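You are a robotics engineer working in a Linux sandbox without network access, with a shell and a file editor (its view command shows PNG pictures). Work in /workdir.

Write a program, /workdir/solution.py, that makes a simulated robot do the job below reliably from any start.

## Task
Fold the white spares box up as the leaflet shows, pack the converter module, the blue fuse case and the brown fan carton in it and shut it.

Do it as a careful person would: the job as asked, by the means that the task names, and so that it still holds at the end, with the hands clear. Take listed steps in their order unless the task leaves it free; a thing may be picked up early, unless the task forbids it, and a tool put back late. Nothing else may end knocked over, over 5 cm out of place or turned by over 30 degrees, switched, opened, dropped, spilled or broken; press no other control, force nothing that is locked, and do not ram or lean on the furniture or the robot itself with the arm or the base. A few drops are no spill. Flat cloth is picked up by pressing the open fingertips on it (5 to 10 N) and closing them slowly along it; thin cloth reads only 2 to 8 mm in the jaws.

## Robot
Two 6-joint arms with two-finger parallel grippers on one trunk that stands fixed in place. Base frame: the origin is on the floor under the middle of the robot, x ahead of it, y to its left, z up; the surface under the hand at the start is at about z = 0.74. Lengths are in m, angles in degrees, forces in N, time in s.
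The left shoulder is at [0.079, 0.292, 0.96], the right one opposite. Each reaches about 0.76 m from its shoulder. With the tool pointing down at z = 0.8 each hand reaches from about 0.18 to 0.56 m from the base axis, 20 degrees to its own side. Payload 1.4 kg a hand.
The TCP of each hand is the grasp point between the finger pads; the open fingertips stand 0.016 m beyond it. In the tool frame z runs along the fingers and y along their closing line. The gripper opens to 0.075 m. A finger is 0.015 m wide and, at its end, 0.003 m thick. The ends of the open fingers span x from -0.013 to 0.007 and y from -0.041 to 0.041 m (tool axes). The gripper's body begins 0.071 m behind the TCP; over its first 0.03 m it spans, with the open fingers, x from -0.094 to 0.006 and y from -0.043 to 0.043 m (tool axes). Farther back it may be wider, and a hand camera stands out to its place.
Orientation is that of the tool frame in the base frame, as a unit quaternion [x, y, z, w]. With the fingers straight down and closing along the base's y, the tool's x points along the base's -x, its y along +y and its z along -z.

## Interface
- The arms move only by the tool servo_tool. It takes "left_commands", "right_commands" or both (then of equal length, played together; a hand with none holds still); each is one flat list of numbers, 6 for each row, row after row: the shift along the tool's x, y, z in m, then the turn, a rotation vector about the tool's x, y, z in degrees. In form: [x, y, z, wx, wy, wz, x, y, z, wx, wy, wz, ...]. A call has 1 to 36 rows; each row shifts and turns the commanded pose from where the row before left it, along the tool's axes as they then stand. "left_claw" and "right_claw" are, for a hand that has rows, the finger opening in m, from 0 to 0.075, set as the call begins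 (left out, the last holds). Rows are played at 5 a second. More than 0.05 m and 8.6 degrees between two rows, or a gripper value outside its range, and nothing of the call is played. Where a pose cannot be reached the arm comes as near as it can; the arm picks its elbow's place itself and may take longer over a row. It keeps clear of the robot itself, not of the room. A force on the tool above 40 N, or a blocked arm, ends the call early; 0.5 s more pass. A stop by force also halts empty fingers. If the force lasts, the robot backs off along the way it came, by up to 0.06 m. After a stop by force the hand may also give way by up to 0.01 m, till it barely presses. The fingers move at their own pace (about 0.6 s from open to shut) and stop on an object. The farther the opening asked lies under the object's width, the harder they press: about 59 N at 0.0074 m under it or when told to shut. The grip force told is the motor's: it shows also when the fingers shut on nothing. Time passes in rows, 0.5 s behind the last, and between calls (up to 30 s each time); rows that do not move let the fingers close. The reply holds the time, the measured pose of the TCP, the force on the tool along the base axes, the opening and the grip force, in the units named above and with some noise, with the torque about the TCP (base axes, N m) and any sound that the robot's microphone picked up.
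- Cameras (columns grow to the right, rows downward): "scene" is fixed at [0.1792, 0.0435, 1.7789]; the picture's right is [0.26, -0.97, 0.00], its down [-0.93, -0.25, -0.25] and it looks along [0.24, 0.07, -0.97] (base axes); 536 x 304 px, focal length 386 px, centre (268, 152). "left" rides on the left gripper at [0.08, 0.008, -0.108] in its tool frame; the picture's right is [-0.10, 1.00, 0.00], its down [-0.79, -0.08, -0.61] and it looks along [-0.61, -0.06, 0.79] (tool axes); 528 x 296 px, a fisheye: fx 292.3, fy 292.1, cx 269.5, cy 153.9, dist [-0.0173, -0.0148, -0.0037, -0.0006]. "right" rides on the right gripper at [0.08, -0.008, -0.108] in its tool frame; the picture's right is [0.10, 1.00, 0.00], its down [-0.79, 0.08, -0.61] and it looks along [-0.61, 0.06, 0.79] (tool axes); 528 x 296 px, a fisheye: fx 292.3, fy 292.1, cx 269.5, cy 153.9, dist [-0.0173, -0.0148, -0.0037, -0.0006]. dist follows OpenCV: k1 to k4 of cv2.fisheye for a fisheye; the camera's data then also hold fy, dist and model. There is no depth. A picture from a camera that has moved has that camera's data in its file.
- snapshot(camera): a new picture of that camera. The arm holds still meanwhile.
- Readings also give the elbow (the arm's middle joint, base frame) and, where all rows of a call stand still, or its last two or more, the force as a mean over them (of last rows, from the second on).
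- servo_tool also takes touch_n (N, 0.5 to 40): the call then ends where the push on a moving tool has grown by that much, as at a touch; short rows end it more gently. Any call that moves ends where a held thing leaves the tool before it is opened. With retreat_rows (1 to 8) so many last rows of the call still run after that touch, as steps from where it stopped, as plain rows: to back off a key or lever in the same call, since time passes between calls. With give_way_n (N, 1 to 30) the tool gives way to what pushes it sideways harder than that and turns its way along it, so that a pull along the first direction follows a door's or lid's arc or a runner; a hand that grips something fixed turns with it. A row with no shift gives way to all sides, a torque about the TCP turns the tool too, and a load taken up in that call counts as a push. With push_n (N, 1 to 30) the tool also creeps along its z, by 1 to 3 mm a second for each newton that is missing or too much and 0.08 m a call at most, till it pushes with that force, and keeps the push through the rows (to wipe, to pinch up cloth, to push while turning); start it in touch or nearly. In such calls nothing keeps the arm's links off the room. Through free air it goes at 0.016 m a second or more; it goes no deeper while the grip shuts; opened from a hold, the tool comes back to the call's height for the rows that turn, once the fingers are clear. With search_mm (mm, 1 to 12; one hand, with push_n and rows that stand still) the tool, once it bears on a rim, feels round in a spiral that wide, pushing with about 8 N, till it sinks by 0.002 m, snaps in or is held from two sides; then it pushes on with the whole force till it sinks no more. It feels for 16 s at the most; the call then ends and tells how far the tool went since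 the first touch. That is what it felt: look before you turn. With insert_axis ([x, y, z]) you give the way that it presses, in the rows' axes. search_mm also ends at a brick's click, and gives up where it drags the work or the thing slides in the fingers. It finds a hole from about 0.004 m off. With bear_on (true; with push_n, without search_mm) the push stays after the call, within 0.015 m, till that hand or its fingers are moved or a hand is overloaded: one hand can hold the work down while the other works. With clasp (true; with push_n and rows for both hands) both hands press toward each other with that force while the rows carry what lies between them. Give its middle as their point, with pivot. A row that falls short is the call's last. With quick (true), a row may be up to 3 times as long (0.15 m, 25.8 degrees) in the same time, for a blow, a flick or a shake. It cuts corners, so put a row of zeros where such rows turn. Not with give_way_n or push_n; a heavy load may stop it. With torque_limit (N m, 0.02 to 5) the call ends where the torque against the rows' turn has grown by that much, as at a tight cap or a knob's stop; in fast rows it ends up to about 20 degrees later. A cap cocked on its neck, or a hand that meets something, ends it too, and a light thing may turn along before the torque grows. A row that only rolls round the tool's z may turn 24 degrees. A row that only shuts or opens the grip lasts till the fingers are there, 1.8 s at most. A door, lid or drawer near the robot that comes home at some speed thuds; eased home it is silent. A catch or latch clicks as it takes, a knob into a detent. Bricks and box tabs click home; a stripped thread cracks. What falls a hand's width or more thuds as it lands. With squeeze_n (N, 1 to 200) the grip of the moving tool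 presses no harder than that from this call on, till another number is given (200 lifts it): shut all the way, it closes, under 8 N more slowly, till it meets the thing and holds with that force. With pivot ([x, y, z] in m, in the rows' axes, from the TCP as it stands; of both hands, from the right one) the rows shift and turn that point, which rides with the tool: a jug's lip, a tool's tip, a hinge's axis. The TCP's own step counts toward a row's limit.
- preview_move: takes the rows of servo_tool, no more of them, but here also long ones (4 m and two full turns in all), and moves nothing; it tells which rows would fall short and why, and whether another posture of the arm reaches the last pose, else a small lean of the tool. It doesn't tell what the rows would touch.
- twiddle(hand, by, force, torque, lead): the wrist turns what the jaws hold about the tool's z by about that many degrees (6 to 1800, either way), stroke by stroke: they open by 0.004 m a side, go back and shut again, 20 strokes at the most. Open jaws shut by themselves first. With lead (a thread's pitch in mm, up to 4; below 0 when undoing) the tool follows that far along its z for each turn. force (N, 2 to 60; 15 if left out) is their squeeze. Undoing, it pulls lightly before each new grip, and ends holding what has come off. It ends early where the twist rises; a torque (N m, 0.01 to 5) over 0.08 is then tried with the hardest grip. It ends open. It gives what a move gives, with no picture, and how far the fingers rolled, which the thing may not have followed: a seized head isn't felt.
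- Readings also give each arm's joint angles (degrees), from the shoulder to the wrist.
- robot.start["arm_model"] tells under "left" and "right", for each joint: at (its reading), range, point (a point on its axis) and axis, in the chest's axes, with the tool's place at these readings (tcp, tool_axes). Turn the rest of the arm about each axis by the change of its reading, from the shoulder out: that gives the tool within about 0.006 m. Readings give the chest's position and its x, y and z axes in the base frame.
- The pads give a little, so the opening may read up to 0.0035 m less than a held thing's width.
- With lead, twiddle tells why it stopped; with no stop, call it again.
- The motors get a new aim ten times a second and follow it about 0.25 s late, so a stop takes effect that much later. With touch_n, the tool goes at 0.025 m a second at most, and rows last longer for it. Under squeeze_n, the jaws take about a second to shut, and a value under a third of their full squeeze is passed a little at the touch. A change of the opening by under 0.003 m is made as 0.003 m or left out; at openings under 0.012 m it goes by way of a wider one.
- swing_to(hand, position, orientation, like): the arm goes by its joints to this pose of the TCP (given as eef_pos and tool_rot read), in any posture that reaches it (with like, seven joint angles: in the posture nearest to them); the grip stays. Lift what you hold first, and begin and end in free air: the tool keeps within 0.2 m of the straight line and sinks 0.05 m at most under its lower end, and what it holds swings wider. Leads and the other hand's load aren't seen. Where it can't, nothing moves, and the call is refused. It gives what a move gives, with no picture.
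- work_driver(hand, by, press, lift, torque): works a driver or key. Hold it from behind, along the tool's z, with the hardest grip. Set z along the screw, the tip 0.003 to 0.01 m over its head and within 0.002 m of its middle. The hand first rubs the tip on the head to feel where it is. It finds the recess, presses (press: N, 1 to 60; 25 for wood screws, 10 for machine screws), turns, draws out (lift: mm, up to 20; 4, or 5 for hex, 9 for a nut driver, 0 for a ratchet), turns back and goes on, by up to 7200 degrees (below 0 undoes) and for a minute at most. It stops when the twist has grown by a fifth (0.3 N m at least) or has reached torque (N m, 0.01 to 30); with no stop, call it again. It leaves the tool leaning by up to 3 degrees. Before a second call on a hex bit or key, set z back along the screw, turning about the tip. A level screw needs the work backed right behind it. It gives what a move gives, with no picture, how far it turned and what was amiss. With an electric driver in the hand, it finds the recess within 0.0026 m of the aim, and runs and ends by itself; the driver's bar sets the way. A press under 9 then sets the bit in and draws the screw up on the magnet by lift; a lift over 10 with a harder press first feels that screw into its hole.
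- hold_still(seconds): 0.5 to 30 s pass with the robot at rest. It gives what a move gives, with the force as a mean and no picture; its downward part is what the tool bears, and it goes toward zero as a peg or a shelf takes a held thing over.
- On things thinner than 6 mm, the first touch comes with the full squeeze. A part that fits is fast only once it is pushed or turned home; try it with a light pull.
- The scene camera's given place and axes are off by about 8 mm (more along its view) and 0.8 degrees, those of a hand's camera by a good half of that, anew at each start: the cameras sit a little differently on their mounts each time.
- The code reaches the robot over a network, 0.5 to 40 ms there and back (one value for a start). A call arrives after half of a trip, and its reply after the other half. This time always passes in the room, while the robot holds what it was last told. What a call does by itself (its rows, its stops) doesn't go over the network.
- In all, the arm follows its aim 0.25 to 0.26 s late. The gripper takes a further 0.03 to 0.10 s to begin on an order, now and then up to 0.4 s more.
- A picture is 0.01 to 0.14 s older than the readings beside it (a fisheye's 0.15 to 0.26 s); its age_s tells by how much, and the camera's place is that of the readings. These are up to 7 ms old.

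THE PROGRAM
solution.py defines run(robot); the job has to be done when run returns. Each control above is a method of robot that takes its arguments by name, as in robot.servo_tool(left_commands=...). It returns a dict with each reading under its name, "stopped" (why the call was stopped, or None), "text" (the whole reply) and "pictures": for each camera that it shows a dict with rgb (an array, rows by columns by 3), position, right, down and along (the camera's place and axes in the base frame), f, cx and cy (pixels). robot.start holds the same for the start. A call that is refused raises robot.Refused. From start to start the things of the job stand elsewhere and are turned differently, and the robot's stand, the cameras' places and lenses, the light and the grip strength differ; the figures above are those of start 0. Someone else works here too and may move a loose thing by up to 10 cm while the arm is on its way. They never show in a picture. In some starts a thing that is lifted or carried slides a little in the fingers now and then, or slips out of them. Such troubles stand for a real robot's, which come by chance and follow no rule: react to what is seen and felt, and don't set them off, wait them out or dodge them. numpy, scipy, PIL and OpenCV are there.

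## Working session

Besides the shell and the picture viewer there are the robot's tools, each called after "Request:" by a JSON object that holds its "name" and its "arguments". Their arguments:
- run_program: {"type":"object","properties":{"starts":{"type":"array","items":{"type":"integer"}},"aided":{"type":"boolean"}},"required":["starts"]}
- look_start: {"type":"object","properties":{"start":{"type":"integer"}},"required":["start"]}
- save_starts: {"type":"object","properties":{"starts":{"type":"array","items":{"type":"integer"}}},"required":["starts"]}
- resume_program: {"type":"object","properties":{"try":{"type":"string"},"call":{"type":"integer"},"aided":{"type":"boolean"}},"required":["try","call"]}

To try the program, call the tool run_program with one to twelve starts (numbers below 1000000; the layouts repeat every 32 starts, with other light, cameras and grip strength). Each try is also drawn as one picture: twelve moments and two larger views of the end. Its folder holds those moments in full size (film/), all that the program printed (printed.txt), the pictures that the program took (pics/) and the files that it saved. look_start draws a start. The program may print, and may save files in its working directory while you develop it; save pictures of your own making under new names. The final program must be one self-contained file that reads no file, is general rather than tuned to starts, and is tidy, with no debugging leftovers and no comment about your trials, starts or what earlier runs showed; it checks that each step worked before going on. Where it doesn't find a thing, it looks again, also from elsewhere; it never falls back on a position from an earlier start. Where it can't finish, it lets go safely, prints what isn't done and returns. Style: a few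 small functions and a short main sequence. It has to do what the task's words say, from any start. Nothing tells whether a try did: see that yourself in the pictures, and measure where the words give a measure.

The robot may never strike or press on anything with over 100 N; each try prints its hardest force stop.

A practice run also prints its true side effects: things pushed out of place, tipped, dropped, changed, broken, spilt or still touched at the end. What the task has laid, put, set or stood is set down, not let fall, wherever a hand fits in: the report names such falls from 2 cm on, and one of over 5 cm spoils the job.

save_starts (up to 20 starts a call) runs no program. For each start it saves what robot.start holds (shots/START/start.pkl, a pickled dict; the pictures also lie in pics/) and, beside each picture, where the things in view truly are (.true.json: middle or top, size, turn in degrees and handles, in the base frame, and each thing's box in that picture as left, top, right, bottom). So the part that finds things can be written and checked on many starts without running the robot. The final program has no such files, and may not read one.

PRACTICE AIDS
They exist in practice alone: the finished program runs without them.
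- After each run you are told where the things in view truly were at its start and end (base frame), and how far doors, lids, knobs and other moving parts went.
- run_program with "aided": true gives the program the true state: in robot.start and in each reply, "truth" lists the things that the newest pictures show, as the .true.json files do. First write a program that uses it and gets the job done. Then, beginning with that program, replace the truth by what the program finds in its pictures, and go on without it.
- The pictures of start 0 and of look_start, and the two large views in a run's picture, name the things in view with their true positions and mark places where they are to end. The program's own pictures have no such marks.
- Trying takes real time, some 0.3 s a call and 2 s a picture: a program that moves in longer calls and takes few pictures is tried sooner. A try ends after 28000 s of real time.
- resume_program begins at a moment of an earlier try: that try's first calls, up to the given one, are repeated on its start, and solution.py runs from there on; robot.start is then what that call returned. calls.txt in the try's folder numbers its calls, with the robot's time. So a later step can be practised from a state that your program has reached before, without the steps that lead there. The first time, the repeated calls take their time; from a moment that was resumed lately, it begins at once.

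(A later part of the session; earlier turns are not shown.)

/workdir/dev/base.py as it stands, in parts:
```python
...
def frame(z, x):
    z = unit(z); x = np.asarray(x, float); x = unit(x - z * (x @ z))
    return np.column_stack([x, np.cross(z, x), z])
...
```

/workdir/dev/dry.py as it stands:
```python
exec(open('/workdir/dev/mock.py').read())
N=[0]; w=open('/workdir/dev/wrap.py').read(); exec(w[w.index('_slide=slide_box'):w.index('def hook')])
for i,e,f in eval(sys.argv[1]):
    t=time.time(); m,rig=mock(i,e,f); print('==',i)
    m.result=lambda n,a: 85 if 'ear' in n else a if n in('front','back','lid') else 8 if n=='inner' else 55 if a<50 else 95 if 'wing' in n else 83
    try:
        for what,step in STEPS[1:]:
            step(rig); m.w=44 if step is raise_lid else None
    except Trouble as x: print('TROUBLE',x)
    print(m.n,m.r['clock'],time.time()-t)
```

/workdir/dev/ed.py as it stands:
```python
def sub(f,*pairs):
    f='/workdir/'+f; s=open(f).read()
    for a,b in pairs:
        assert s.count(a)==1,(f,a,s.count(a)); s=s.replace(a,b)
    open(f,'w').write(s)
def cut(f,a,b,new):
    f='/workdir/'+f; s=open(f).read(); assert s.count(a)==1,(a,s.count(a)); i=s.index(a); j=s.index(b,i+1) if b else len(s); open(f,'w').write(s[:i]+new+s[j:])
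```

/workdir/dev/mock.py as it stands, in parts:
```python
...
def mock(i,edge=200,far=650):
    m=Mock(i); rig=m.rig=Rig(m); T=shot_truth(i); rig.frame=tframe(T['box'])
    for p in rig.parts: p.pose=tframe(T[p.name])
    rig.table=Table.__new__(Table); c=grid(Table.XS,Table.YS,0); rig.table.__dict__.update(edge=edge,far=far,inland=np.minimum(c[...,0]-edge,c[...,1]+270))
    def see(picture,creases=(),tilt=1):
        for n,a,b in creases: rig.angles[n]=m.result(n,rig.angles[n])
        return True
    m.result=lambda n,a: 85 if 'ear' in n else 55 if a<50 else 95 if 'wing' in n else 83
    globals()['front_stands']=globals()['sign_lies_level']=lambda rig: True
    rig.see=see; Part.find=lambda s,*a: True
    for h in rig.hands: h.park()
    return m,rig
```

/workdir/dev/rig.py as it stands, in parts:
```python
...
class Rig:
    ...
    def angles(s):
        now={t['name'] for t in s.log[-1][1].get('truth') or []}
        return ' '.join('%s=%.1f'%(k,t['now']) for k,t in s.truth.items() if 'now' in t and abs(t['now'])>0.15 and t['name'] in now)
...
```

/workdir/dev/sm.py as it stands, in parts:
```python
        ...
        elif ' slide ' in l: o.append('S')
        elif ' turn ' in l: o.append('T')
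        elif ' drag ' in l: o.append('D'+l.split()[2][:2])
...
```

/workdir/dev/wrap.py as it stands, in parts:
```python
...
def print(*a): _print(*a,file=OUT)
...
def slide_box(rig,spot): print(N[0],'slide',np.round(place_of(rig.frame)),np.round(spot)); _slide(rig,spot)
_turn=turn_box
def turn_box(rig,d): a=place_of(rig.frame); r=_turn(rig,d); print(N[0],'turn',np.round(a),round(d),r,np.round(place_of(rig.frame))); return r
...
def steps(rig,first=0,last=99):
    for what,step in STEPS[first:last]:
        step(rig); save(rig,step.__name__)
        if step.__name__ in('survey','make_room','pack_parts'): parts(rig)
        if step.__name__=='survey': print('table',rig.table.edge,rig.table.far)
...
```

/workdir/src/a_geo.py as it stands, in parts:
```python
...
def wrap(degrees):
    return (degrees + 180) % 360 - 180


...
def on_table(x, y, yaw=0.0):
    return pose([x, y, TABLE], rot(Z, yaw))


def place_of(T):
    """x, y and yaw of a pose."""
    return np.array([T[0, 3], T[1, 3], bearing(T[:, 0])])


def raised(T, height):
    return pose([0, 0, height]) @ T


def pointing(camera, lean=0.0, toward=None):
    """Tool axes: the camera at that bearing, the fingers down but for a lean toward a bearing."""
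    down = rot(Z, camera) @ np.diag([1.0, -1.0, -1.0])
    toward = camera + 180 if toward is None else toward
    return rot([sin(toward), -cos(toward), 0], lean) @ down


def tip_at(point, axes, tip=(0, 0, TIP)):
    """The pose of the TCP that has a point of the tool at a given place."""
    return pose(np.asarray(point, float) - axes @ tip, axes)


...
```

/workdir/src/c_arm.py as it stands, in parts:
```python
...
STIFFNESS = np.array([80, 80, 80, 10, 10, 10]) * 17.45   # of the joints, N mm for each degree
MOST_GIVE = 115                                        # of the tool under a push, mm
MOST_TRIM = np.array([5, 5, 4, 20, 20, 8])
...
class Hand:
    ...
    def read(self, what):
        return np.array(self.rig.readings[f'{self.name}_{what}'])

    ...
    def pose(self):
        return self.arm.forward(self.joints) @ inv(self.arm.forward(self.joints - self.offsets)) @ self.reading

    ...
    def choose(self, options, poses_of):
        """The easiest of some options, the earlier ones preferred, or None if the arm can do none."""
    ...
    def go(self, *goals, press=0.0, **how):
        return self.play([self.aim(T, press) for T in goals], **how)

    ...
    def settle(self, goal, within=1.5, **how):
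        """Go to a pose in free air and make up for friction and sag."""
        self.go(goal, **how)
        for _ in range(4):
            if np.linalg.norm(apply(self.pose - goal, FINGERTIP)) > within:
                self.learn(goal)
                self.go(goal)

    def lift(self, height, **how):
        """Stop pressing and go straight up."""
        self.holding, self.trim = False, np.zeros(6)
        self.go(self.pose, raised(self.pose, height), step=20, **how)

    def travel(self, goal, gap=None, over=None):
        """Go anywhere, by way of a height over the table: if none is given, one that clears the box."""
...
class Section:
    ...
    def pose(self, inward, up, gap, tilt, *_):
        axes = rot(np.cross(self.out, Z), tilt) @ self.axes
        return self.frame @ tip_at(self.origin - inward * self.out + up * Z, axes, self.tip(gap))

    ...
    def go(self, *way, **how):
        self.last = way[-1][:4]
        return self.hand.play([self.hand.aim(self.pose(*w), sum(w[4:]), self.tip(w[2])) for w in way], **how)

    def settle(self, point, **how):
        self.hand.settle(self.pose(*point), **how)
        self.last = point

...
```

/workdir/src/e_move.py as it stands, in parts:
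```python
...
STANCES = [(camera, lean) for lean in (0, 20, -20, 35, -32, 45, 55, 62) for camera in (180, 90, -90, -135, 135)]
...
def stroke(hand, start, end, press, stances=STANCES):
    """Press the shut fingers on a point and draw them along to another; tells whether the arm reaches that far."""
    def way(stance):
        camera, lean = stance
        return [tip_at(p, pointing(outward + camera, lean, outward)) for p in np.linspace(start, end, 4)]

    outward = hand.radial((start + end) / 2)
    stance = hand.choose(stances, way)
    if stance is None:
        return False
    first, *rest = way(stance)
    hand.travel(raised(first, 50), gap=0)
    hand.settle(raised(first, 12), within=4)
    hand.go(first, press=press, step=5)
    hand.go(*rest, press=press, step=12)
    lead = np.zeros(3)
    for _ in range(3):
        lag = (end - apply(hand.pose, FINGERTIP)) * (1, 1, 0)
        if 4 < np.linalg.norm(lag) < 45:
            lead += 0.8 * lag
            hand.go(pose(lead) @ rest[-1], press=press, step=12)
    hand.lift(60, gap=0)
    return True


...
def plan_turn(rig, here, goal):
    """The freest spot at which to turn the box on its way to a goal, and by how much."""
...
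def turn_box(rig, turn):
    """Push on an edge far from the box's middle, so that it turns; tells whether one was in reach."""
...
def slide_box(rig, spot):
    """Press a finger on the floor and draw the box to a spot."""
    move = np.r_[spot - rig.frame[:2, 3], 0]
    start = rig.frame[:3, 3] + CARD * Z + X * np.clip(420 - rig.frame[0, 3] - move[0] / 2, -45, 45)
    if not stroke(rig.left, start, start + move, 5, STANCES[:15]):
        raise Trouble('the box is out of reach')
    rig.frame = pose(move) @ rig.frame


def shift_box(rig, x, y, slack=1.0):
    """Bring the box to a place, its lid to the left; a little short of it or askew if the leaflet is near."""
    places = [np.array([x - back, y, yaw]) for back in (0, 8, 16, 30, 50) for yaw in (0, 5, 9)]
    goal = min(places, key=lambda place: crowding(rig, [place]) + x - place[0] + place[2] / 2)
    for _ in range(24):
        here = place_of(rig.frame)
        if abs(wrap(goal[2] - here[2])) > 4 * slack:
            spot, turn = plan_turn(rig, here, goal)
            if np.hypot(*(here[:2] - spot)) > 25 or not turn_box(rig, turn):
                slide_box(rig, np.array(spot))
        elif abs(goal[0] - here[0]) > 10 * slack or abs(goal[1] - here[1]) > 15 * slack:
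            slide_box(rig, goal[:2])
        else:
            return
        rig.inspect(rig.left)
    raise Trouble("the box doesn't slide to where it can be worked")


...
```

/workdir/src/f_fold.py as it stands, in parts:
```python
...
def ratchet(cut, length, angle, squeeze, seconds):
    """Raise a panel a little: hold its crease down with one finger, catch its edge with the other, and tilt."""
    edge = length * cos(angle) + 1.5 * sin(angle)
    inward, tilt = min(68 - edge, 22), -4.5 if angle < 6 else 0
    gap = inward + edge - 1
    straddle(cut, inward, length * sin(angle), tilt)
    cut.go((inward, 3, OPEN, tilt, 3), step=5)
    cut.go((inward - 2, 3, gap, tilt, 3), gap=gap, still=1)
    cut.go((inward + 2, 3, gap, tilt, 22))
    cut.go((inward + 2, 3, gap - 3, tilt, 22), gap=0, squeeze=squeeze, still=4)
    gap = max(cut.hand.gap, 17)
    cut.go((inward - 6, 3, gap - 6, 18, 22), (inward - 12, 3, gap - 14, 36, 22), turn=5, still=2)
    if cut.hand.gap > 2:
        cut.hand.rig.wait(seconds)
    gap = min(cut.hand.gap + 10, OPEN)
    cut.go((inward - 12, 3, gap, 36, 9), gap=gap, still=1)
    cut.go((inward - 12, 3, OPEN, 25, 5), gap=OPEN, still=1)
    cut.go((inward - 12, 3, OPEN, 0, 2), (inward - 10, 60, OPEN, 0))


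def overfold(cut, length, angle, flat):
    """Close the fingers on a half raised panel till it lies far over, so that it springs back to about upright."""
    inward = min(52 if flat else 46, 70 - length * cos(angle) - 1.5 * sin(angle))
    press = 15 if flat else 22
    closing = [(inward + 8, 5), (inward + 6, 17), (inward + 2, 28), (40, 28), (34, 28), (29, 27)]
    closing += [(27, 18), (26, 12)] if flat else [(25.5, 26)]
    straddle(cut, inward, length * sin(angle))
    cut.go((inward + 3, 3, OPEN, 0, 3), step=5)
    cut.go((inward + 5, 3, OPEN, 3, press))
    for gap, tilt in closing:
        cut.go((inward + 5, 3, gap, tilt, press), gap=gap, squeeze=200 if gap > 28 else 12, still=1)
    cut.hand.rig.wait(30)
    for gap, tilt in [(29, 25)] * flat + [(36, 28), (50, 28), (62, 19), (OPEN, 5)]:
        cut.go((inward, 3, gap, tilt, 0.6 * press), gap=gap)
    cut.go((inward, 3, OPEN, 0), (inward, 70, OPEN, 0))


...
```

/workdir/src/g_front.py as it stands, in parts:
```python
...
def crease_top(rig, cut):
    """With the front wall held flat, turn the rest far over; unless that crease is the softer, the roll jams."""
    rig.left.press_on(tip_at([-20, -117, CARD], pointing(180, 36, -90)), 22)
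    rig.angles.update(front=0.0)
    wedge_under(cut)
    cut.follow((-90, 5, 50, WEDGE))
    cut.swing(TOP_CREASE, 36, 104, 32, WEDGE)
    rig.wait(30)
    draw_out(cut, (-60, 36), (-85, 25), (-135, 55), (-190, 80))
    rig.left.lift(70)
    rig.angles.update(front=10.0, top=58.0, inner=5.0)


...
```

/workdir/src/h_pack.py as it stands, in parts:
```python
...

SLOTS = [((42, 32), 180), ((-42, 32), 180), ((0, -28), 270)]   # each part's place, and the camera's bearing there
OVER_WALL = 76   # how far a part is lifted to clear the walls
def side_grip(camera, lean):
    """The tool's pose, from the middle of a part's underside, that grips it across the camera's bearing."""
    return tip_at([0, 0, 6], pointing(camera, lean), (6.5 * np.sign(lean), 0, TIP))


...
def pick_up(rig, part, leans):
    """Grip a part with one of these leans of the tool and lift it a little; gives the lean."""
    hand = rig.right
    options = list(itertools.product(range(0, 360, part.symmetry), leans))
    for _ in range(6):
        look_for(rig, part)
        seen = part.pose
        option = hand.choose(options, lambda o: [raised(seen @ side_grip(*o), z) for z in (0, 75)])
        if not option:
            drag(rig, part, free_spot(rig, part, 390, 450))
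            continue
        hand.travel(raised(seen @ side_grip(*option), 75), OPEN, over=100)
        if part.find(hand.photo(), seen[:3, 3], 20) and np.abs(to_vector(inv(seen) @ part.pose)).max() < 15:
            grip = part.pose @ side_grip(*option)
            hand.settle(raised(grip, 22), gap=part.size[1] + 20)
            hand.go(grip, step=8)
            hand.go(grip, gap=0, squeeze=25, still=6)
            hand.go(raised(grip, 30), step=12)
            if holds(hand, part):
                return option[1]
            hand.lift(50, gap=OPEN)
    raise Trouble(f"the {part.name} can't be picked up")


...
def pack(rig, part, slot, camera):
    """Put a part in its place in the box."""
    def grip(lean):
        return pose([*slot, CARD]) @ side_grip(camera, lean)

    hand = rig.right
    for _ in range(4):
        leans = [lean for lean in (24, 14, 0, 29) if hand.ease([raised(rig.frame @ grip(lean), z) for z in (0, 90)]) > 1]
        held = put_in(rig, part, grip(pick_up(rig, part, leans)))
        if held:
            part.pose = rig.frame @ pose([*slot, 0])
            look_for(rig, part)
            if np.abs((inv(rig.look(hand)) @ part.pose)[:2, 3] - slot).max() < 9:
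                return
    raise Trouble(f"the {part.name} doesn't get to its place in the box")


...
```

```bash
cd /workdir
python - <<'E'
import sys; sys.path.insert(0,'dev')
from ed import *
sub('src/c_arm.py',("MOST_GIVE = 115 ","MOST_GIVE = 105 "))
sub('src/g_front.py',("[-20, -117, CARD]","[-20, -114, CARD]"),("36, 104, 32","36, 112, 32"))
sub('src/f_fold.py',
("""    cut.go((inward + 2, 3, gap, tilt, 22))
    cut.go((inward + 2, 3, gap - 3, tilt, 22), gap=0, squeeze=squeeze, still=4)
    gap = max(cut.hand.gap, 17)
    cut.go((inward - 6, 3, gap - 6, 18, 22), (inward - 12, 3, gap - 14, 36, 22), turn=5, still=2)
""","""    for press in (19, 15, 12):
        cut.go((inward + 2, 3, gap, tilt, press))
        if cut.go((inward + 2, 3, gap - 3, tilt, press), gap=0, squeeze=squeeze, still=4):
            break
    gap = max(cut.hand.gap, 17)
    cut.go((inward - 6, 3, gap - 6, 18, 19), (inward - 12, 3, gap - 14, 36, 19), turn=5, still=2)
"""),
("""squeeze=200 if gap > 28 else 12, still=1)
""","""squeeze=200 if gap > 28 else 12, still=1)
        if gap < 32 and cut.hand.read('grasp_force') > 3:
            break
"""))
sub('src/e_move.py',("if 4 < np.linalg.norm(lag) < 45:","if 4 < np.linalg.norm(lag) < 70:"),
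("""    start = rig.frame[:3, 3] + CARD * Z + X * np.clip(420 - rig.frame[0, 3] - move[0] / 2, -45, 45)
    if not stroke(rig.left, start, start + move, 5, STANCES[:15]):""","""    aside = np.clip(420 - rig.frame[0, 3] - move[0] / 2, -45, 45 if rig.angles['side+'] < 4 else 10)
    start = rig.frame[:3, 3] + CARD * Z + aside * X
    if not stroke(rig.left, start, start + 1.1 * move, 5, STANCES[:15]):"""),
("""def shift_box(""",'''def carry_box(rig, goal):
    """Pinch the rolled front wall and slide the box by it."""
    def grip(lean):
        return tip_at([-10, -78, 32], pointing(180, lean))

    hand, there = rig.left, on_table(*goal)
    lean = hand.choose((0, 15, -15, 30), lambda a: [raised(T @ grip(a), z) for T in (rig.frame, there) for z in (0, 90)])
    if lean is None:
        return slide_box(rig, goal[:2])
    hand.travel(raised(rig.frame @ grip(lean), 60), 45)
    hand.settle(raised(rig.frame @ grip(lean), 35), within=3)
    hand.settle(rig.frame @ grip(lean), within=3, step=15)
    hand.go(rig.frame @ grip(lean), gap=0, squeeze=25, still=4)
    hand.settle(there @ grip(lean), within=3, step=15, turn=4)
    hand.go(hand.pose, gap=40, still=2)
    hand.lift(70)
    rig.frame = there


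def shift_box('''),
("""        if abs(wrap(goal[2] - here[2])) > 4 * slack:
            spot, turn = plan_turn(rig, here, goal)
            if np.hypot(*(here[:2] - spot)) > 25 or not turn_box(rig, turn):
                slide_box(rig, np.array(spot))
        elif abs(goal[0] - here[0]) > 10 * slack or abs(goal[1] - here[1]) > 15 * slack:
            slide_box(rig, goal[:2])
        else:
            return
""","""        askew = abs(wrap(goal[2] - here[2])) > 5 * slack
        if not askew and np.all(np.abs(goal - here)[:2] < slack * np.array([10, 15])):
            return
        if rig.angles['front'] == LOCKED:
            carry_box(rig, goal)
        elif askew:
            spot, turn = plan_turn(rig, here, goal)
            if np.hypot(*(here[:2] - spot)) > 25 or not turn_box(rig, turn):
                slide_box(rig, np.array(spot))
        else:
            slide_box(rig, goal[:2])
        slack *= 1.05
"""))
sub('src/h_pack.py',("SLOTS = [((42, 32), 180), ((-42, 32), 180), ((0, -28), 270)]","SLOTS = [((33, 35), 180), ((33, -24), 180), ((-49, 5), 270)]"),
("""        option = hand.choose(options, lambda o: [raised(seen @ side_grip(*o), z) for z in (0, 75)])
""","""        option = hand.choose(options, lambda o: [seen @ side_grip(*o) @ T for T in (np.eye(4), lookout)])
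"""),
("""    hand = rig.right
    options = list(itertools.product(range(0, 360, part.symmetry), leans))
""","""    hand, lookout = rig.right, pose([15, 0, -80])
    options = [(camera, lean) for lean in leans for camera in range(0, 360, part.symmetry)]
"""),
("hand.travel(raised(seen @ side_grip(*option), 75), OPEN, over=100)","hand.travel(seen @ side_grip(*option) @ lookout, OPEN, over=100)"),
("for lean in (24, 14, 0, 29)","for lean in (14, 24, 0, 29)"),
(".max() < 9:",".max() < 13:"))
E
python dev/dry.py '[(18,265,750),(6,240,560),(7,325,735),(28,160,560)]' 2>&1 | cut -c1-150 | tail -60
```

```text
== 18
0 slide [455. 140. -30.] [395 190]
0 turn [395. 190. -30.] 30 True [384. 193.  -5.]
0 slide [384. 193.  -5.] [380 250]
0 slide [380. 250.  -5.] [420 250]
0 slide [420. 250.  -5.] [400 270]
0 slide [400. 270.  -5.] [400 176]
0 slide [400. 176.  -5.] [385  50]
0 slide [385.  50.  -5.] [415  50]
498 1295.0000000000018 5.25166654586792
== 6
0 slide [381. 340. -29.] [310 290]
0 turn [310. 290. -29.] 29 True [350. 349.  -4.]
0 slide [350. 349.  -4.] [380 250]
0 slide [380. 250.  -4.] [340 240]
0 turn [340. 240.  -4.] 9 True [336. 240.   5.]
0 slide [336. 240.   5.] [420 250]
0 slide [420. 250.   5.] [400 270]
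0 slide [400. 270.   5.] [400 176]
0 slide [400. 176.   5.] [385  50]
0 slide [385.  50.   5.] [415  50]
518 1318.6000000000022 5.6068339347839355
== 7
0 slide [515. 206.  31.] [455 240]
0 turn [455. 240.  31.] -31 True [397. 221.   6.]
0 turn [397. 221.   6.] -6 True [383. 220.  -0.]
0 slide [383. 220.  -0.] [380 250]
0 slide [380. 250.  -0.] [440 250]
0 slide [440. 250.  -0.] [405 270]
0 slide [405. 270.  -0.] [405 176]
0 turn [405. 176.  -0.] 9 True [401. 176.   9.]
0 slide [401. 176.   9.] [385  50]
0 slide [385.  50.   9.] [415  50]
527 1339.100000000002 5.565182447433472
== 28
0 slide [388. 283.  -4.] [380 250]
0 slide [380. 250.  -4.] [340 240]
0 turn [340. 240.  -4.] 9 True [336. 240.   5.]
0 slide [336. 240.   5.] [420 250]
0 slide [420. 250.   5.] [400 270]
0 slide [400. 270.   5.] [400 176]
0 slide [400. 176.   5.] [385  50]
0 slide [385.  50.   5.] [415  50]
513 1305.5000000000018 5.194413661956787
```

```bash
cd /workdir; python - <<'E'
import sys; sys.path.insert(0,'dev')
from ed import *
sub('dev/mock.py',("globals()['front_stands']=globals()['sign_lies_level']=lambda rig: True","globals()['sign_lies_level']=lambda rig: True\n    globals()['front_stands']=lambda rig: not rig.angles.update({name: LOCKED for name in NAMES if name.startswith(('front', 'top', 'inner', 'side'))})"))
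sub('dev/wrap.py',("_turn=turn_box","_carry=carry_box\ndef carry_box(rig,g): print(N[0],'carry',np.round(place_of(rig.frame)),np.round(g)); _carry(rig,g)\n_turn=turn_box"))
sub('dev/sm.py',("        elif ' turn ' in l","        elif ' carry ' in l: o.append('C')\n        elif ' turn ' in l"))
E
python dev/dry.py '[(7,325,735),(28,160,560),(3,350,760)]' 2>&1 | cut -c1-150 | grep -v "slide\|turn"
cat > solution.py <<'E'
exec(open('/workdir/dev/wrap.py').read())
def main(robot):
    rig=Rig(robot); steps(rig)
E
cp solution.py dev/full.py
```

```text
== 7
0 carry [405. 176.  -0.] [385  50   0]
0 carry [385.  50.   0.] [415  50   0]
522 1335.000000000002 5.317945241928101
== 28
0 carry [400. 176.   5.] [385  50   0]
0 carry [385.  50.   0.] [415  50   0]
515 1314.7000000000023 5.36303973197937
== 3
0 carry [430. 176.   0.] [395  50   0]
0 carry [395.  50.   0.] [440  50   0]
508 1305.0000000000018 4.943773984909058
```

Request:
{"name": "run_program", "arguments": {"starts": [0,22,6,28,7,12], "aided": true}}

```text
start 0: the program ran to its end; ended at 2481 s after 1256 calls; force stops 7, the hardest at 40 N; side effects: none; picture: runs/099_start0/film.png
truly, at the start (base frame, m): white spares box middle [0.415, 0.133, 0.741], turned -5.0 degrees; converter module middle [0.571, -0.081, 0.749], turned -130.0 degrees; white spares box inside top [0.415, 0.135, 0.743], turned -5.0 degrees; blue fuse case middle [0.406, -0.308, 0.749], turned -120.0 degrees; brown fan carton middle [0.434, -0.145, 0.749], turned 18.0 degrees; white spares box left side middle [0.287, 0.144, 0.741], turned to 0.0 degrees (shut 90.0, open 0.0); white spares box back wall middle [0.424, 0.241, 0.741], turned to -0.0 degrees (shut 90.0, open 0.0); white spares box left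 back ear middle [0.297, 0.251, 0.741], turned to 0.0 degrees (shut 90.0, open 0.0); white spares box front wall middle [0.406, 0.025, 0.741], turned to -0.0 degrees (shut 90.0, open 0.0); white spares box left front ear middle [0.278, 0.037, 0.741], turned to -0.0 degrees (shut 90.0, open 0.0); white spares box wall top middle [0.403, -0.005, 0.741], turned to -0.0 degrees (shut 90.0, open 0.0); white spares box right side middle [0.543, 0.122, 0.741], turned to 0.0 degrees (shut 90.0, open 0.0); white spares box lid middle [0.433, 0.344, 0.741], turned to 0.0 degrees (shut 90.0, open 0.0); white spares box left lid wing middle [0.317, 0.357, 0.741], turned to 0.0 degrees (shut 90.0, open 0.0); white spares box right back ear middle [0.552, 0.229, 0.741], turned to 0.0 degrees (shut 90.0, open 0.0); white spares box inner wall middle [0.4, -0.034, 0.741], turned to -0.0 degrees (shut 90.0, open 0.0)
truly, at the end (base frame, m): white spares box middle [0.448, 0.016, 0.741], turned -7.0 degrees; converter module middle [0.481, 0.033, 0.752], turned 160.0 degrees; white spares box inside top [0.448, 0.018, 0.743], turned -7.0 degrees; blue fuse case middle [0.473, -0.017, 0.752], turned 167.0 degrees; brown fan carton middle [0.402, 0.02, 0.752], turned 86.0 degrees; white spares box left front ear middle [0.367, -0.054, 0.769], turned to 89.6 degrees (shut 90.0, open 0.0); white spares box wall top middle [0.439, -0.062, 0.795], turned to 87.2 degrees (shut 90.0, open 0.0); white spares box lid flap middle [0.456, 0.085, 0.922], turned to 78.6 degrees (shut 90.0, open 0.0); white spares box left side middle [0.347, 0.028, 0.768], turned to 89.0 degrees (shut 90.0, open 0.0); white spares box front wall middle [0.439, -0.065, 0.768], turned to 89.5 degrees (shut 90.0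, open 0.0); white spares box inner wall middle [0.44, -0.058, 0.769], turned to 92.0 degrees (shut 90.0, open 0.0); white spares box left lid wing middle [0.362, 0.114, 0.846], turned to 91.5 degrees (shut 90.0, open 0.0); white spares box left back ear middle [0.383, 0.095, 0.769], turned to 103.6 degrees (shut 90.0, open 0.0); white spares box lid middle [0.461, 0.123, 0.847], turned to 66.4 degrees (shut 90.0, open 0.0); white spares box right side middle [0.549, 0.004, 0.768], turned to 89.0 degrees (shut 90.0, open 0.0); white spares box right lid wing middle [0.552, 0.092, 0.846], turned to 96.2 degrees (shut 90.0, open 0.0)
truly, parts that move: white spares box left side turns from 90 (shut) to 0 (open) degrees: 0 at the start, 0 to 138.5 on the way, 89 at the end; white spares box back wall turns from 90 (shut) to 0 (open) degrees: -0 at the start, -1.4 to 75.5 on the way, 35.8 at the end; white spares box left back ear turns from 90 (shut) to 0 (open) degrees: 0 at the start, -7.9 to 172 on the way, 103.6 at the end; white spares box front wall turns from 90 (shut) to 0 (open) degrees: -0 at the start, -1.6 to 90.5 on the way, 89.5 at the end; white spares box left front ear turns from 90 (shut) to 0 (open) degrees: -0 at the start, -7.9 to 141.3 on the way, 89.6 at the end; white spares box wall top turns from 90 (shut) to 0 (open) degrees: -0 at the start, -0.1 to 98.3 on the way, 87.2 at the end; white spares box right side turns from 90 (shut) to 0 (open) degrees: 0 at the start, 0 to 137 on the way, 89 at the end; white spares box lid turns from 90 (shut) to 0 (open) degrees: 0 at the start, -0.6 to 107.5 on the way, 66.4 at the end

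start 22: the program ran to its end; ended at 1312 s after 588 calls; force stops 2, the hardest at 40 N; side effects: sp box inner is still touched; picture: runs/099_start22/film.png
truly, at the start (base frame, m): white spares box middle [0.504, 0.164, 0.741], turned -172.0 degrees; converter module middle [0.584, -0.33, 0.749], turned -4.0 degrees; white spares box inside top [0.504, 0.163, 0.743], turned -172.0 degrees; blue fuse case middle [0.383, -0.219, 0.749], turned 83.0 degrees; brown fan carton middle [0.595, -0.24, 0.749], turned 97.0 degrees; white spares box right back ear middle [0.391, 0.041, 0.741], turned to 0.0 degrees (shut 90.0, open 0.0); white spares box right side middle [0.377, 0.147, 0.741], turned to 0.0 degrees (shut 90.0, open 0.0); white spares box right lid wing middle [0.415, -0.064, 0.741], turned to 0.0 degrees (shut 90.0, open 0.0); white spares box right front ear middle [0.363, 0.254, 0.741], turned to -0.0 degrees (shut 90.0, open 0.0); white spares box back wall middle [0.518, 0.057, 0.741], turned to -0.0 degrees (shut 90.0, open 0.0); white spares box lid middle [0.531, -0.045, 0.741], turned to 0.0 degrees (shut 90.0, open 0.0); white spares box front wall middle [0.489, 0.272, 0.741], turned to -0.0 degrees (shut 90.0, open 0.0); white spares box lid flap middle [0.544, -0.143, 0.741], turned to 0.0 degrees (shut 90.0, open 0.0); white spares box wall top middle [0.486, 0.301, 0.741], turned to -0.0 degrees (shut 90.0, open 0.0); white spares box inner wall middle [0.482, 0.33, 0.741], turned to -0.0 degrees (shut 90.0, open 0.0); white spares box left back ear middle [0.645, 0.074, 0.741], turned to 0.0 degrees (shut 90.0, open 0.0)
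truly, at the end (base frame, m): white spares box middle [0.398, 0.272, 0.742], turned 5.0 degrees; converter module middle [0.584, -0.33, 0.749], turned -4.0 degrees; white spares box inside top [0.398, 0.273, 0.743], turned 5.0 degrees; blue fuse case middle [0.383, -0.219, 0.749], turned 83.0 degrees; brown fan carton middle [0.595, -0.24, 0.749], turned 97.0 degrees; white spares box left front ear middle [0.304, 0.155, 0.768], turned to 1.2 degrees (shut 90.0, open 0.0); white spares box inner wall middle [0.413, 0.105, 0.741], turned to -0.0 degrees (shut 90.0, open 0.0); white spares box wall top middle [0.411, 0.134, 0.742], turned to -0.0 degrees (shut 90.0, open 0.0); white spares box front wall middle [0.408, 0.164, 0.741], turned to 0.1 degrees (shut 90.0, open 0.0); white spares box right front ear middle [0.481, 0.198, 0.772], turned to 84.0 degrees (shut 90.0, open 0.0); white spares box left side middle [0.293, 0.262, 0.768], turned to 82.7 degrees (shut 90.0, open 0.0); white spares box right side middle [0.503, 0.281, 0.768], turned to 81.7 degrees (shut 90.0, open 0.0); white spares box left back ear middle [0.315, 0.345, 0.772], turned to 84.3 degrees (shut 90.0, open 0.0); white spares box back wall middle [0.388, 0.379, 0.742], turned to -0.2 degrees (shut 90.0, open 0.0); white spares box right back ear middle [0.466, 0.359, 0.772], turned to 84.0 degrees (shut 90.0, open 0.0); leaflet middle [0.799, 0.112, 0.873], turned -76.0 degrees
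truly, parts that move: white spares box right back ear turns from 90 (shut) to 0 (open) degrees: 0 at the start, -5.7 to 141.5 on the way, 84 at the end; white spares box right side turns from 90 (shut) to 0 (open) degrees: 0 at the start, 0 to 137.4 on the way, 81.7 at the end; white spares box right lid wing turns from 90 (shut) to 0 (open) degrees: 0 at the start, 0 to 0.6 on the way, 0.3 at the end; white spares box right front ear turns from 90 (shut) to 0 (open) degrees: -0 at the start, -5.8 to 141.3 on the way, 84 at the end; white spares box back wall turns from 90 (shut) to 0 (open) degrees: -0 at the start, -1.1 to 0.9 on the way, -0.2 at the end; white spares box lid turns from 90 (shut) to 0 (open) degrees: 0 at the start, -1.8 to 0.2 on the way, -0 at the end; white spares box front wall turns from 90 (shut) to 0 (open) degrees: -0 at the start, -1.9 to 0.8 on the way, 0.1 at the end; white spares box lid flap turns from 90 (shut) to 0 (open) degrees: 0 at the start, -1.4 to 0 on the way, -0.1 at the end

start 6: the program ran to its end; ended at 2860 s after 1471 calls; force stops 2, the hardest at 40 N; side effects: none; picture: runs/099_start6/film.png
truly, at the start (base frame, m): white spares box middle [0.381, 0.34, 0.741], turned -29.0 degrees; converter module middle [0.519, -0.032, 0.749], turned -93.0 degrees; white spares box inside top [0.382, 0.342, 0.743], turned -29.0 degrees; blue fuse case middle [0.361, -0.171, 0.749], turned -147.0 degrees; brown fan carton middle [0.375, -0.019, 0.749], turned -35.0 degrees; white spares box front wall middle [0.329, 0.245, 0.741], turned to -0.0 degrees (shut 90.0, open 0.0); white spares box wall top middle [0.315, 0.219, 0.741], turned to -0.0 degrees (shut 90.0, open 0.0); white spares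 box inner wall middle [0.301, 0.193, 0.741], turned to -0.0 degrees (shut 90.0, open 0.0); white spares box left front ear middle [0.217, 0.307, 0.741], turned to -0.0 degrees (shut 90.0, open 0.0); white spares box right front ear middle [0.442, 0.185, 0.741], turned to -0.0 degrees (shut 90.0, open 0.0); white spares box left side middle [0.269, 0.402, 0.741], turned to 0.0 degrees (shut 90.0, open 0.0); white spares box right side middle [0.494, 0.279, 0.741], turned to 0.0 degrees (shut 90.0, open 0.0); white spares box back wall middle [0.433, 0.435, 0.741], turned to -0.0 degrees (shut 90.0, open 0.0); white spares box left back ear middle [0.32, 0.496, 0.741], turned to 0.0 degrees (shut 90.0, open 0.0); white spares box right back ear middle [0.545, 0.374, 0.741], turned to 0.0 degrees (shut 90.0, open 0.0); leaflet middle [0.684, 0.256, 0.873], turned -101.0 degrees
truly, at the end (base frame, m): white spares box middle [0.407, -0.119, 0.741], turned 23.0 degrees; converter module middle [0.446, -0.07, 0.752], turned -160.0 degrees; white spares box inside top [0.406, -0.117, 0.743], turned 23.0 degrees; blue fuse case middle [0.452, -0.119, 0.752], turned -161.0 degrees; brown fan carton middle [0.351, -0.123, 0.752], turned 110.0 degrees; white spares box left lid wing middle [0.29, -0.093, 0.853], turned to 87.9 degrees (shut 90.0, open 0.0); white spares box lid flap middle [0.388, -0.075, 0.941], turned to 36.9 degrees (shut 90.0, open 0.0); white spares box lid middle [0.371, -0.036, 0.856], turned to 56.7 degrees (shut 90.0, open 0.0); white spares box left side middle [0.313, -0.159, 0.768], turned to 89.2 degrees (shut 90.0, open 0.0); white spares box left back ear middle [0.309, -0.074, 0.768], turned to 86.7 degrees (shut 90.0, open 0.0); white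 spares box left front ear middle [0.371, -0.22, 0.768], turned to 89.6 degrees (shut 90.0, open 0.0); white spares box wall top middle [0.438, -0.191, 0.795], turned to 81.2 degrees (shut 90.0, open 0.0); white spares box inner wall middle [0.436, -0.188, 0.769], turned to 97.9 degrees (shut 90.0, open 0.0); white spares box front wall middle [0.439, -0.194, 0.768], turned to 89.5 degrees (shut 90.0, open 0.0); white spares box back wall middle [0.368, -0.029, 0.762], turned to 51.9 degrees (shut 90.0, open 0.0); white spares box right lid wing middle [0.469, -0.017, 0.853], turned to 87.9 degrees (shut 90.0, open 0.0)
truly, parts that move: white spares box front wall turns from 90 (shut) to 0 (open) degrees: -0 at the start, -0.9 to 91.1 on the way, 89.5 at the end; white spares box wall top turns from 90 (shut) to 0 (open) degrees: -0 at the start, -0.1 to 89.1 on the way, 81.2 at the end; white spares box inner wall turns from 90 (shut) to 0 (open) degrees: -0 at the start, -0.5 to 109.1 on the way, 97.9 at the end; white spares box left front ear turns from 90 (shut) to 0 (open) degrees: -0 at the start, -3.9 to 138.8 on the way, 89.6 at the end; white spares box right front ear turns from 90 (shut) to 0 (open) degrees: -0 at the start, -3.6 to 141.1 on the way, 89.6 at the end; white spares box left side turns from 90 (shut) to 0 (open) degrees: 0 at the start, 0 to 136.5 on the way, 89.2 at the end; white spares box right side turns from 90 (shut) to 0 (open) degrees: 0 at the start, 0 to 136.3 on the way, 89.2 at the end; white spares box back wall turns from 90 (shut) to 0 (open) degrees: -0 at the start, -1.5 to 90.5 on the way, 51.9 at the end

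start 28: the program ran to its end; ended at 2408 s after 1191 calls; force stops 1, the hardest at 40 N; side effects: none; picture: runs/099_start28/film.png
truly, at the start (base frame, m): white spares box middle [0.388, 0.283, 0.741], turned -4.0 degrees; converter module middle [0.345, -0.077, 0.749], turned 110.0 degrees; white spares box inside top [0.388, 0.285, 0.743], turned -4.0 degrees; blue fuse case middle [0.237, -0.015, 0.749], turned -107.0 degrees; brown fan carton middle [0.449, -0.06, 0.749], turned 58.0 degrees; white spares box front wall middle [0.381, 0.175, 0.741], turned to -0.0 degrees (shut 90.0, open 0.0); white spares box left side middle [0.26, 0.292, 0.741], turned to 0.0 degrees (shut 90.0, open 0.0); white spares box back wall middle [0.395, 0.391, 0.741], turned to -0.0 degrees (shut 90.0, open 0.0); white spares box wall top middle [0.379, 0.145, 0.741], turned to -0.0 degrees (shut 90.0, open 0.0); white spares box left front ear middle [0.253, 0.184, 0.741], turned to -0.0 degrees (shut 90.0, open 0.0); white spares box right side middle [0.516, 0.275, 0.741], turned to 0.0 degrees (shut 90.0, open 0.0); white spares box inner wall middle [0.377, 0.116, 0.741], turned to -0.0 degrees (shut 90.0, open 0.0); white spares box left back ear middle [0.267, 0.399, 0.741], turned to 0.0 degrees (shut 90.0, open 0.0); white spares box right front ear middle [0.509, 0.168, 0.741], turned to -0.0 degrees (shut 90.0, open 0.0); white spares box right back ear middle [0.523, 0.382, 0.741], turned to 0.0 degrees (shut 90.0, open 0.0); white spares box lid middle [0.402, 0.494, 0.741], turned to 0.0 degrees (shut 90.0, open 0.0)
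truly, at the end (base frame, m): white spares box middle [0.42, 0.049, 0.741], turned -1.0 degrees; converter module middle [0.459, 0.084, 0.752], turned -2.0 degrees; white spares box inside top [0.42, 0.05, 0.743], turned -1.0 degrees; blue fuse case middle [0.455, 0.023, 0.752], turned 179.0 degrees; brown fan carton middle [0.37, 0.056, 0.752], turned 179.0 degrees; white spares box left front ear middle [0.346, -0.028, 0.768], turned to 89.6 degrees (shut 90.0, open 0.0); white spares box wall top middle [0.419, -0.03, 0.795], turned to 89.5 degrees (shut 90.0, open 0.0); white spares box front wall middle [0.419, -0.033, 0.768], turned to 89.5 degrees (shut 90.0, open 0.0); white spares box lid flap middle [0.419, -0.021, 0.772], turned to 87.1 degrees (shut 90.0, open 0.0); white spares box inner wall middle [0.419, -0.026, 0.769], turned to 89.7 degrees (shut 90.0, open 0.0); white spares box left lid wing middle [0.324, 0.055, 0.774], turned to 91.5 degrees (shut 90.0, open 0.0); white spares box left side middle [0.319, 0.051, 0.768], turned to 89.6 degrees (shut 90.0, open 0.0); white spares box lid middle [0.421, 0.056, 0.794], turned to 92.6 degrees (shut 90.0, open 0.0); white spares box left back ear middle [0.35, 0.129, 0.768], turned to 89.5 degrees (shut 90.0, open 0.0); white spares box back wall middle [0.422, 0.131, 0.768], turned to 87.6 degrees (shut 90.0, open 0.0); white spares box right lid wing middle [0.517, 0.05, 0.774], turned to 90.4 degrees (shut 90.0, open 0.0)
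truly, parts that move: white spares box front wall turns from 90 (shut) to 0 (open) degrees: -0 at the start, -2.7 to 89.9 on the way, 89.5 at the end; white spares box left side turns from 90 (shut) to 0 (open) degrees: 0 at the start, 0 to 136.7 on the way, 89.6 at the end; white spares box back wall turns from 90 (shut) to 0 (open) degrees: -0 at the start, -1.4 to 90.5 on the way, 87.6 at the end; white spares box wall top turns from 90 (shut) to 0 (open) degrees: -0 at the start, -0.1 to 99.6 on the way, 89.5 at the end; white spares box left front ear turns from 90 (shut) to 0 (open) degrees: -0 at the start, -4.2 to 140.7 on the way, 89.6 at the end; white spares box right side turns from 90 (shut) to 0 (open) degrees: 0 at the start, 0 to 137.8 on the way, 89.6 at the end; white spares box inner wall turns from 90 (shut) to 0 (open) degrees: -0 at the start, -0.1 to 108.3 on the way, 89.7 at the end; white spares box left back ear turns from 90 (shut) to 0 (open) degrees: 0 at the start, -4.2 to 141.6 on the way, 89.5 at the end

start 7: the program ran to its end; ended at 1893 s after 924 calls; force stops 1, the hardest at 40 N; side effects: sp box on the floor; picture: runs/099_start7/film.png
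truly, at the start (base frame, m): white spares box middle [0.515, 0.206, 0.741], turned 31.0 degrees; converter module middle [0.41, -0.032, 0.749], turned -176.0 degrees; white spares box inside top [0.514, 0.207, 0.743], turned 31.0 degrees; blue fuse case middle [0.692, -0.027, 0.749], turned 38.0 degrees; brown fan carton middle [0.51, -0.074, 0.749], turned -35.0 degrees; white spares box left back ear middle [0.35, 0.233, 0.741], turned to 0.0 degrees (shut 90.0, open 0.0); white spares box left side middle [0.404, 0.14, 0.741], turned to 0.0 degrees (shut 90.0, open 0.0); white spares box left lid wing middle [0.304, 0.33, 0.741], turned to 0.0 degrees (shut 90.0, open 0.0); white spares box back wall middle [0.459, 0.299, 0.741], turned to -0.0 degrees (shut 90.0, open 0.0); white spares box lid middle [0.407, 0.387, 0.741], turned to -0.0 degrees (shut 90.0, open 0.0); white spares box left front ear middle [0.46, 0.048, 0.741], turned to -0.0 degrees (shut 90.0, open 0.0); white spares box front wall middle [0.57, 0.113, 0.741], turned to -0.0 degrees (shut 90.0, open 0.0); white spares box lid flap middle [0.356, 0.472, 0.741], turned to 0.0 degrees (shut 90.0, open 0.0); white spares box right back ear middle [0.57, 0.364, 0.741], turned to 0.0 degrees (shut 90.0, open 0.0); white spares box wall top middle [0.585, 0.087, 0.741], turned to -0.0 degrees (shut 90.0, open 0.0); white spares box right lid wing middle [0.506, 0.45, 0.741], turned to 0.0 degrees (shut 90.0, open 0.0)
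truly, at the end (base frame, m): white spares box middle [0.432, 0.289, 0.002], turned -3.0 degrees; converter module middle [0.407, -0.104, 0.749], turned -176.0 degrees; white spares box inside top [0.432, 0.29, 0.003], turned -3.0 degrees; blue fuse case middle [0.561, -0.203, 0.749], turned 39.0 degrees; brown fan carton middle [0.521, -0.101, 0.749], turned -35.0 degrees
truly, parts that move: white spares box left back ear turns from 90 (shut) to 0 (open) degrees: 0 at the start, -6.5 to 140.9 on the way, 82.9 at the end; white spares box left side turns from 90 (shut) to 0 (open) degrees: 0 at the start, 0 to 137.8 on the way, 89.1 at the end; white spares box left lid wing turns from 90 (shut) to 0 (open) degrees: 0 at the start, 0 to 20.2 on the way, 20.1 at the end; white spares box back wall turns from 90 (shut) to 0 (open) degrees: -0 at the start, -2.9 to 0.4 on the way, -2.9 at the end; white spares box lid turns from 90 (shut) to 0 (open) degrees: -0 at the start, -4.8 to 0.2 on the way, -3.7 at the end; white spares box left front ear turns from 90 (shut) to 0 (open) degrees: -0 at the start, -6.6 to 141.5 on the way, 89.6 at the end; white spares box front wall turns from 90 (shut) to 0 (open) degrees: -0 at the start, -1.4 to 90 on the way, 89.5 at the end; white spares box lid flap turns from 90 (shut) to 0 (open) degrees: 0 at the start, 0 to 0.7 on the way, 0.7 at the end

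start 12: the program ran to its end; ended at 2479 s after 1226 calls; force stops 1, the hardest at 40 N; side effects: none; picture: runs/099_start12/film.png
truly, at the start (base frame, m): white spares box middle [0.485, 0.075, 0.741], turned 34.0 degrees; converter module middle [0.716, -0.178, 0.749], turned 136.0 degrees; white spares box inside top [0.484, 0.077, 0.743], turned 34.0 degrees; blue fuse case middle [0.394, -0.167, 0.749], turned 108.0 degrees; brown fan carton middle [0.512, -0.214, 0.749], turned 122.0 degrees; white spares box left back ear middle [0.319, 0.094, 0.741], turned to 0.0 degrees (shut 90.0, open 0.0); white spares box left lid wing middle [0.268, 0.189, 0.741], turned to 0.0 degrees (shut 90.0, open 0.0); white spares box back wall middle [0.425, 0.165, 0.741], turned to -0.0 degrees (shut 90.0, open 0.0); white spares box left front ear middle [0.438, -0.085, 0.741], turned to -0.0 degrees (shut 90.0, open 0.0); white spares box left side middle [0.378, 0.004, 0.741], turned to 0.0 degrees (shut 90.0, open 0.0); white spares box lid middle [0.368, 0.251, 0.741], turned to 0.0 degrees (shut 90.0, open 0.0); white spares box lid flap middle [0.314, 0.333, 0.741], turned to 0.0 degrees (shut 90.0, open 0.0); white spares box wall top middle [0.561, -0.04, 0.741], turned to -0.0 degrees (shut 90.0, open 0.0); white spares box right back ear middle [0.532, 0.236, 0.741], turned to 0.0 degrees (shut 90.0, open 0.0); white spares box front wall middle [0.545, -0.015, 0.741], turned to -0.0 degrees (shut 90.0, open 0.0); white spares box inner wall middle [0.578, -0.064, 0.741], turned to -0.0 degrees (shut 90.0, open 0.0)
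truly, at the end (base frame, m): white spares box middle [0.429, 0.026, 0.741], turned -1.0 degrees; converter module middle [0.469, 0.06, 0.752], turned 179.0 degrees; white spares box inside top [0.429, 0.028, 0.743], turned -1.0 degrees; blue fuse case middle [0.463, 0.001, 0.752], turned 0.0 degrees; brown fan carton middle [0.376, 0.032, 0.752], turned -91.0 degrees; white spares box wall top middle [0.428, -0.052, 0.795], turned to 79.4 degrees (shut 90.0, open 0.0); white spares box left lid wing middle [0.332, 0.031, 0.774], turned to 90.7 degrees (shut 90.0, open 0.0); white spares box left side middle [0.327, 0.027, 0.768], turned to 89.7 degrees (shut 90.0, open 0.0); white spares box lid flap middle [0.428, -0.044, 0.773], turned to 87.4 degrees (shut 90.0, open 0.0); white spares box front wall middle [0.428, -0.056, 0.768], turned to 89.6 degrees (shut 90.0, open 0.0); white spares box inner wall middle [0.428, -0.049, 0.77], turned to 99.7 degrees (shut 90.0, open 0.0); white spares box lid middle [0.429, 0.033, 0.795], turned to 92.3 degrees (shut 90.0, open 0.0); white spares box left back ear middle [0.357, 0.105, 0.768], turned to 89.5 degrees (shut 90.0, open 0.0); white spares box back wall middle [0.429, 0.109, 0.768], turned to 87.6 degrees (shut 90.0, open 0.0); white spares box right lid wing middle [0.525, 0.029, 0.774], turned to 91.2 degrees (shut 90.0, open 0.0); white spares box right side middle [0.53, 0.025, 0.768], turned to 89.7 degrees (shut 90.0, open 0.0)
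truly, parts that move: white spares box left back ear turns from 90 (shut) to 0 (open) degrees: 0 at the start, -5.3 to 141.6 on the way, 89.5 at the end; white spares box left lid wing turns from 90 (shut) to 0 (open) degrees: 0 at the start, 0 to 153.3 on the way, 90.7 at the end; white spares box back wall turns from 90 (shut) to 0 (open) degrees: -0 at the start, -1.4 to 90.6 on the way, 87.6 at the end; white spares box left front ear turns from 90 (shut) to 0 (open) degrees: -0 at the start, -5.3 to 141.4 on the way, 89.6 at the end; white spares box left side turns from 90 (shut) to 0 (open) degrees: 0 at the start, 0 to 137.2 on the way, 89.7 at the end; white spares box lid turns from 90 (shut) to 0 (open) degrees: 0 at the start, -0.5 to 92.3 on the way, 92.3 at the end; white spares box lid flap turns from 90 (shut) to 0 (open) degrees: 0 at the start, 0 to 149.2 on the way, 87.4 at the end; white spares box wall top turns from 90 (shut) to 0 (open) degrees: -0 at the start, -0.2 to 108 on the way, 79.4 at the end
```

```bash
cd /workdir; python dev/sm.py 099 | grep -v "^ #[0-9]* \(crease_top\|raise_front\|front_stands=True\|survey\) t=[0-9]* *$" | cut -c1-700
```

```text
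099_start0 
 #29 survey t=63 S S Dco 
 #64 make_room t=118 sR:9 16 29 122!F40(ratchet) 31 32 72 82 S sL:12 17/21@232 25 34 73 81 82 
 #331 fold_sides t=719 S ebR:85 efR:84 ebL:84 efL:84 
 #407 fold_ears t=976 S S iw:8 
 #566 raise_front t=1200 595!left(follow) 597!left(follow) 
 #600 roll_over t=1234 606 HEARD click, click 
 #609 pinch_home t=1257 
 #626 press_roll t=1294 
 #628 fold_front t=1297 C wR:15 24 29 35 74 96 C wL:15/19@775 26 33 74 92 fl:20 28 35 73 90 
 #942 crease_lid t=1988 bw:27 
 #963 raise_lid t=2053 976!F40(settle) 977!F40(settle) 978!F40(settle) 981!F40(settle) 984!F40(settle) 986!F40(put_in) 
 #1160 pack_parts t=2320 1167MISS 1172MISS 
 #1200 swing_lid_over t=2381 
 #1236 tuck_flap t=2411 
 #1239 press_lid t=2444 1246MISS 1248MISS 1250MISS 1252MISS 1254MISS 1256MISS TROUBLE the box is not to be seen
099_start12 
 #29 survey t=60 S T T S T S Dco 
 #99 make_room t=187 sR:12 13 20 32 35 73 231MISS 83 S T S sL:6 283!F40(ratchet) 10 16 S 22 28 31 37 74 82 
 #428 fold_sides t=902 T S ebR:84 efR:84 ebL:84 efL:84 
 #516 fold_ears t=1176 S S iw:4 
 #677 raise_front t=1399 708!left(follow) 
 #711 roll_over t=1430 
 #721 pinch_home t=1456 
 #729 front_stands=True t=1469 736 HEARD click, click 
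 #738 press_roll t=1493 
 #740 fold_front t=1496 C wR:16 27 32 73 96 C wt:90/80@870 wL:26/19@870 wt:90/80@888 wL:31/25@888 wt:90/80@905 wL:35/31@905 wt:90/80@922 wL:39/34@922 wt:90/80@940 wL:73 wt:90/80@966 wL:92 C wt:90/79@992 iw:90/100@992 fl:20 wt:90/79@1011 iw:90/100@1011 fl:31 wt:90/79@1029 iw:90/100@1029 fl:73 wt:90/79@1053 iw:90/100@1053 fl:89 
 #1053 crease_lid t=2183 wt:90/79@1077 iw:90/100@1077 bw:28/34@1077 
 #1077 raise_lid t=2250 
 #1145 pack_parts t=2356 
 #1175 swing_lid_over t=2399 
 #1218 tuck_flap t=2435 
 #1221 press_lid t=2469 
 #1226 lid_is_shut=True t=2479 
 #1226 shut_lid t=2479
099_start22 
 #28 survey t=56 S T T S T T T T S T T S T S T S T S 
 #205 make_room t=364 214!F40(ratchet) sR:12 232!F40(ratchet) 22 29 41 75 82 S sL:16 23 28 30 33 S 72 82 
 #465 fold_sides t=932 S ebR:84 efR:84 ebL:84 541!reach(fold_ear) 542!blk() 544!reach(fold_ear) 545!reach(fold_ear) 546!reach(fold_ear) efL:1 555!reach(fold_ear) 557!reach(fold_ear) 558!reach(fold_ear) 559!reach(fold_ear) 1 568!reach(fold_ear) 570!reach(fold_ear) 571!reach(fold_ear) 572!reach(fold_ear) 1 574!reach(fold_ear,travel) 583!reach(fold_ear) 585!reach(fold_ear) 586!reach(fold_ear) 587!reach(fold_ear) 1 TROUBLE the box's front ear- doesn't stay in
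099_start28 
 #29 survey t=59 S Dco Dbl Dbr 
 #77 make_room t=134 sR:10 18 23 29 S 41 182!F40(ratchet) 61 S 215!blk(overfold) 73 T S 268MISS 82 S sL:18 25 28 33 40 75 81 
 #409 fold_sides t=844 S ebR:83 efR:85 ebL:85 efL:84 
 #486 fold_ears t=1100 S S iw:10 
 #602 crease_top t=1262 611MISS 613MISS 
 #684 roll_over t=1360 689 HEARD click, click 
 #692 pinch_home t=1380 
 #705 press_roll t=1414 
 #707 fold_front t=1418 C wR:7/12@736 25 33 74 98 C wL:0/19@837 30 36 73 93 fl:19 30 C 36 74 90 
 #1016 crease_lid t=2099 bw:25 
 #1037 raise_lid t=2163 
 #1103 pack_parts t=2270 1108MISS 1113MISS 
 #1137 swing_lid_over t=2325 
 #1183 tuck_flap t=2363 
 #1186 press_lid t=2397 
 #1191 lid_is_shut=True t=2408 
 #1191 shut_lid t=2408
099_start6 
 #29 survey t=60 S T S T S Dbr Dco 
 #104 make_room t=189 S 124!F40(fold_up,ratchet) sR:9 19 24 29 32 S 43 74 81 S T S sL:12 18 25 36 377!F40(ratchet) 74 81 
 #412 fold_sides t=821 S 426MISS ebR:84 efR:84 ebL:84 484!reach(fold_ear) 485!blk() efL:60 83 
 #512 fold_ears t=1141 S S iw:10 
 #630 crease_top t=1306 632MISS 637MISS 
 #709 roll_over t=1403 
 #719 pinch_home t=1431 
 #723 front_stands=True t=1440 731 HEARD click, click 
 #733 press_roll t=1465 
 #735 fold_front t=1468 C wR:0/14@764 28 33 36 74 97 C wL:24/20@888 29 34 37 75 93 fl:19 29 40 C 74 91 
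 #1099 crease_lid t=2244 bw:24/30@1124 
 #1124 raise_lid t=2312 
 #1195 pack_parts t=2418 1200MISS 1205MISS 
 #1231 swing_lid_over t=2474 
 #1279 tuck_flap t=2513 
 #1282 press_lid t=2548 1289MISS lid:57 
 #1293 lid_is_shut=False t=2572 1295MISS 1300MISS 1303MISS 1308MISS 
 #1334 swing_lid_over t=2640 
 #1371 tuck_flap t=2671 
 #1374 press_lid t=2704 1381MISS 1383MISS bw:31/35@1385 lid:49/42@1385 fl:71/82@1385 
 #1385 lid_is_shut=False t=2728 
 #1420 swing_lid_over t=2774 
 #1459 tuck_flap t=2807 
 #1462 press_lid t=2840 1467MISS bw:52 lid:57 fl:70/37@1471 
 #1471 lid_is_shut=False t=2860 TROUBLE the lid doesn't stay shut
099_start7 
 #28 survey t=56 S T S T S Dco Dbr Dbl 
 #111 make_room t=203 sR:12 20 27 34 S 204!F40(ratchet) 41 74 113/83@255 S S sL:17 24 28 29 32 34 S 36 70 82 
 #443 fold_sides t=917 T S ebR:85 efR:84 ebL:84 efL:84 
 #530 fold_ears t=1191 S S iw:8/4@563 
 #694 raise_front t=1419 720!left(follow) 
 #725 roll_over t=1448 730 HEARD click, click 
 #733 pinch_home t=1468 
 #751 press_roll t=1506 
 #753 fold_front t=1510 C wR:8 20 31 40 70 100 C wL:16/20@900 914 HEARD thud, thud 916MISS 918MISS 920MISS 922MISS 924MISS TROUBLE the box is not to be seen
```

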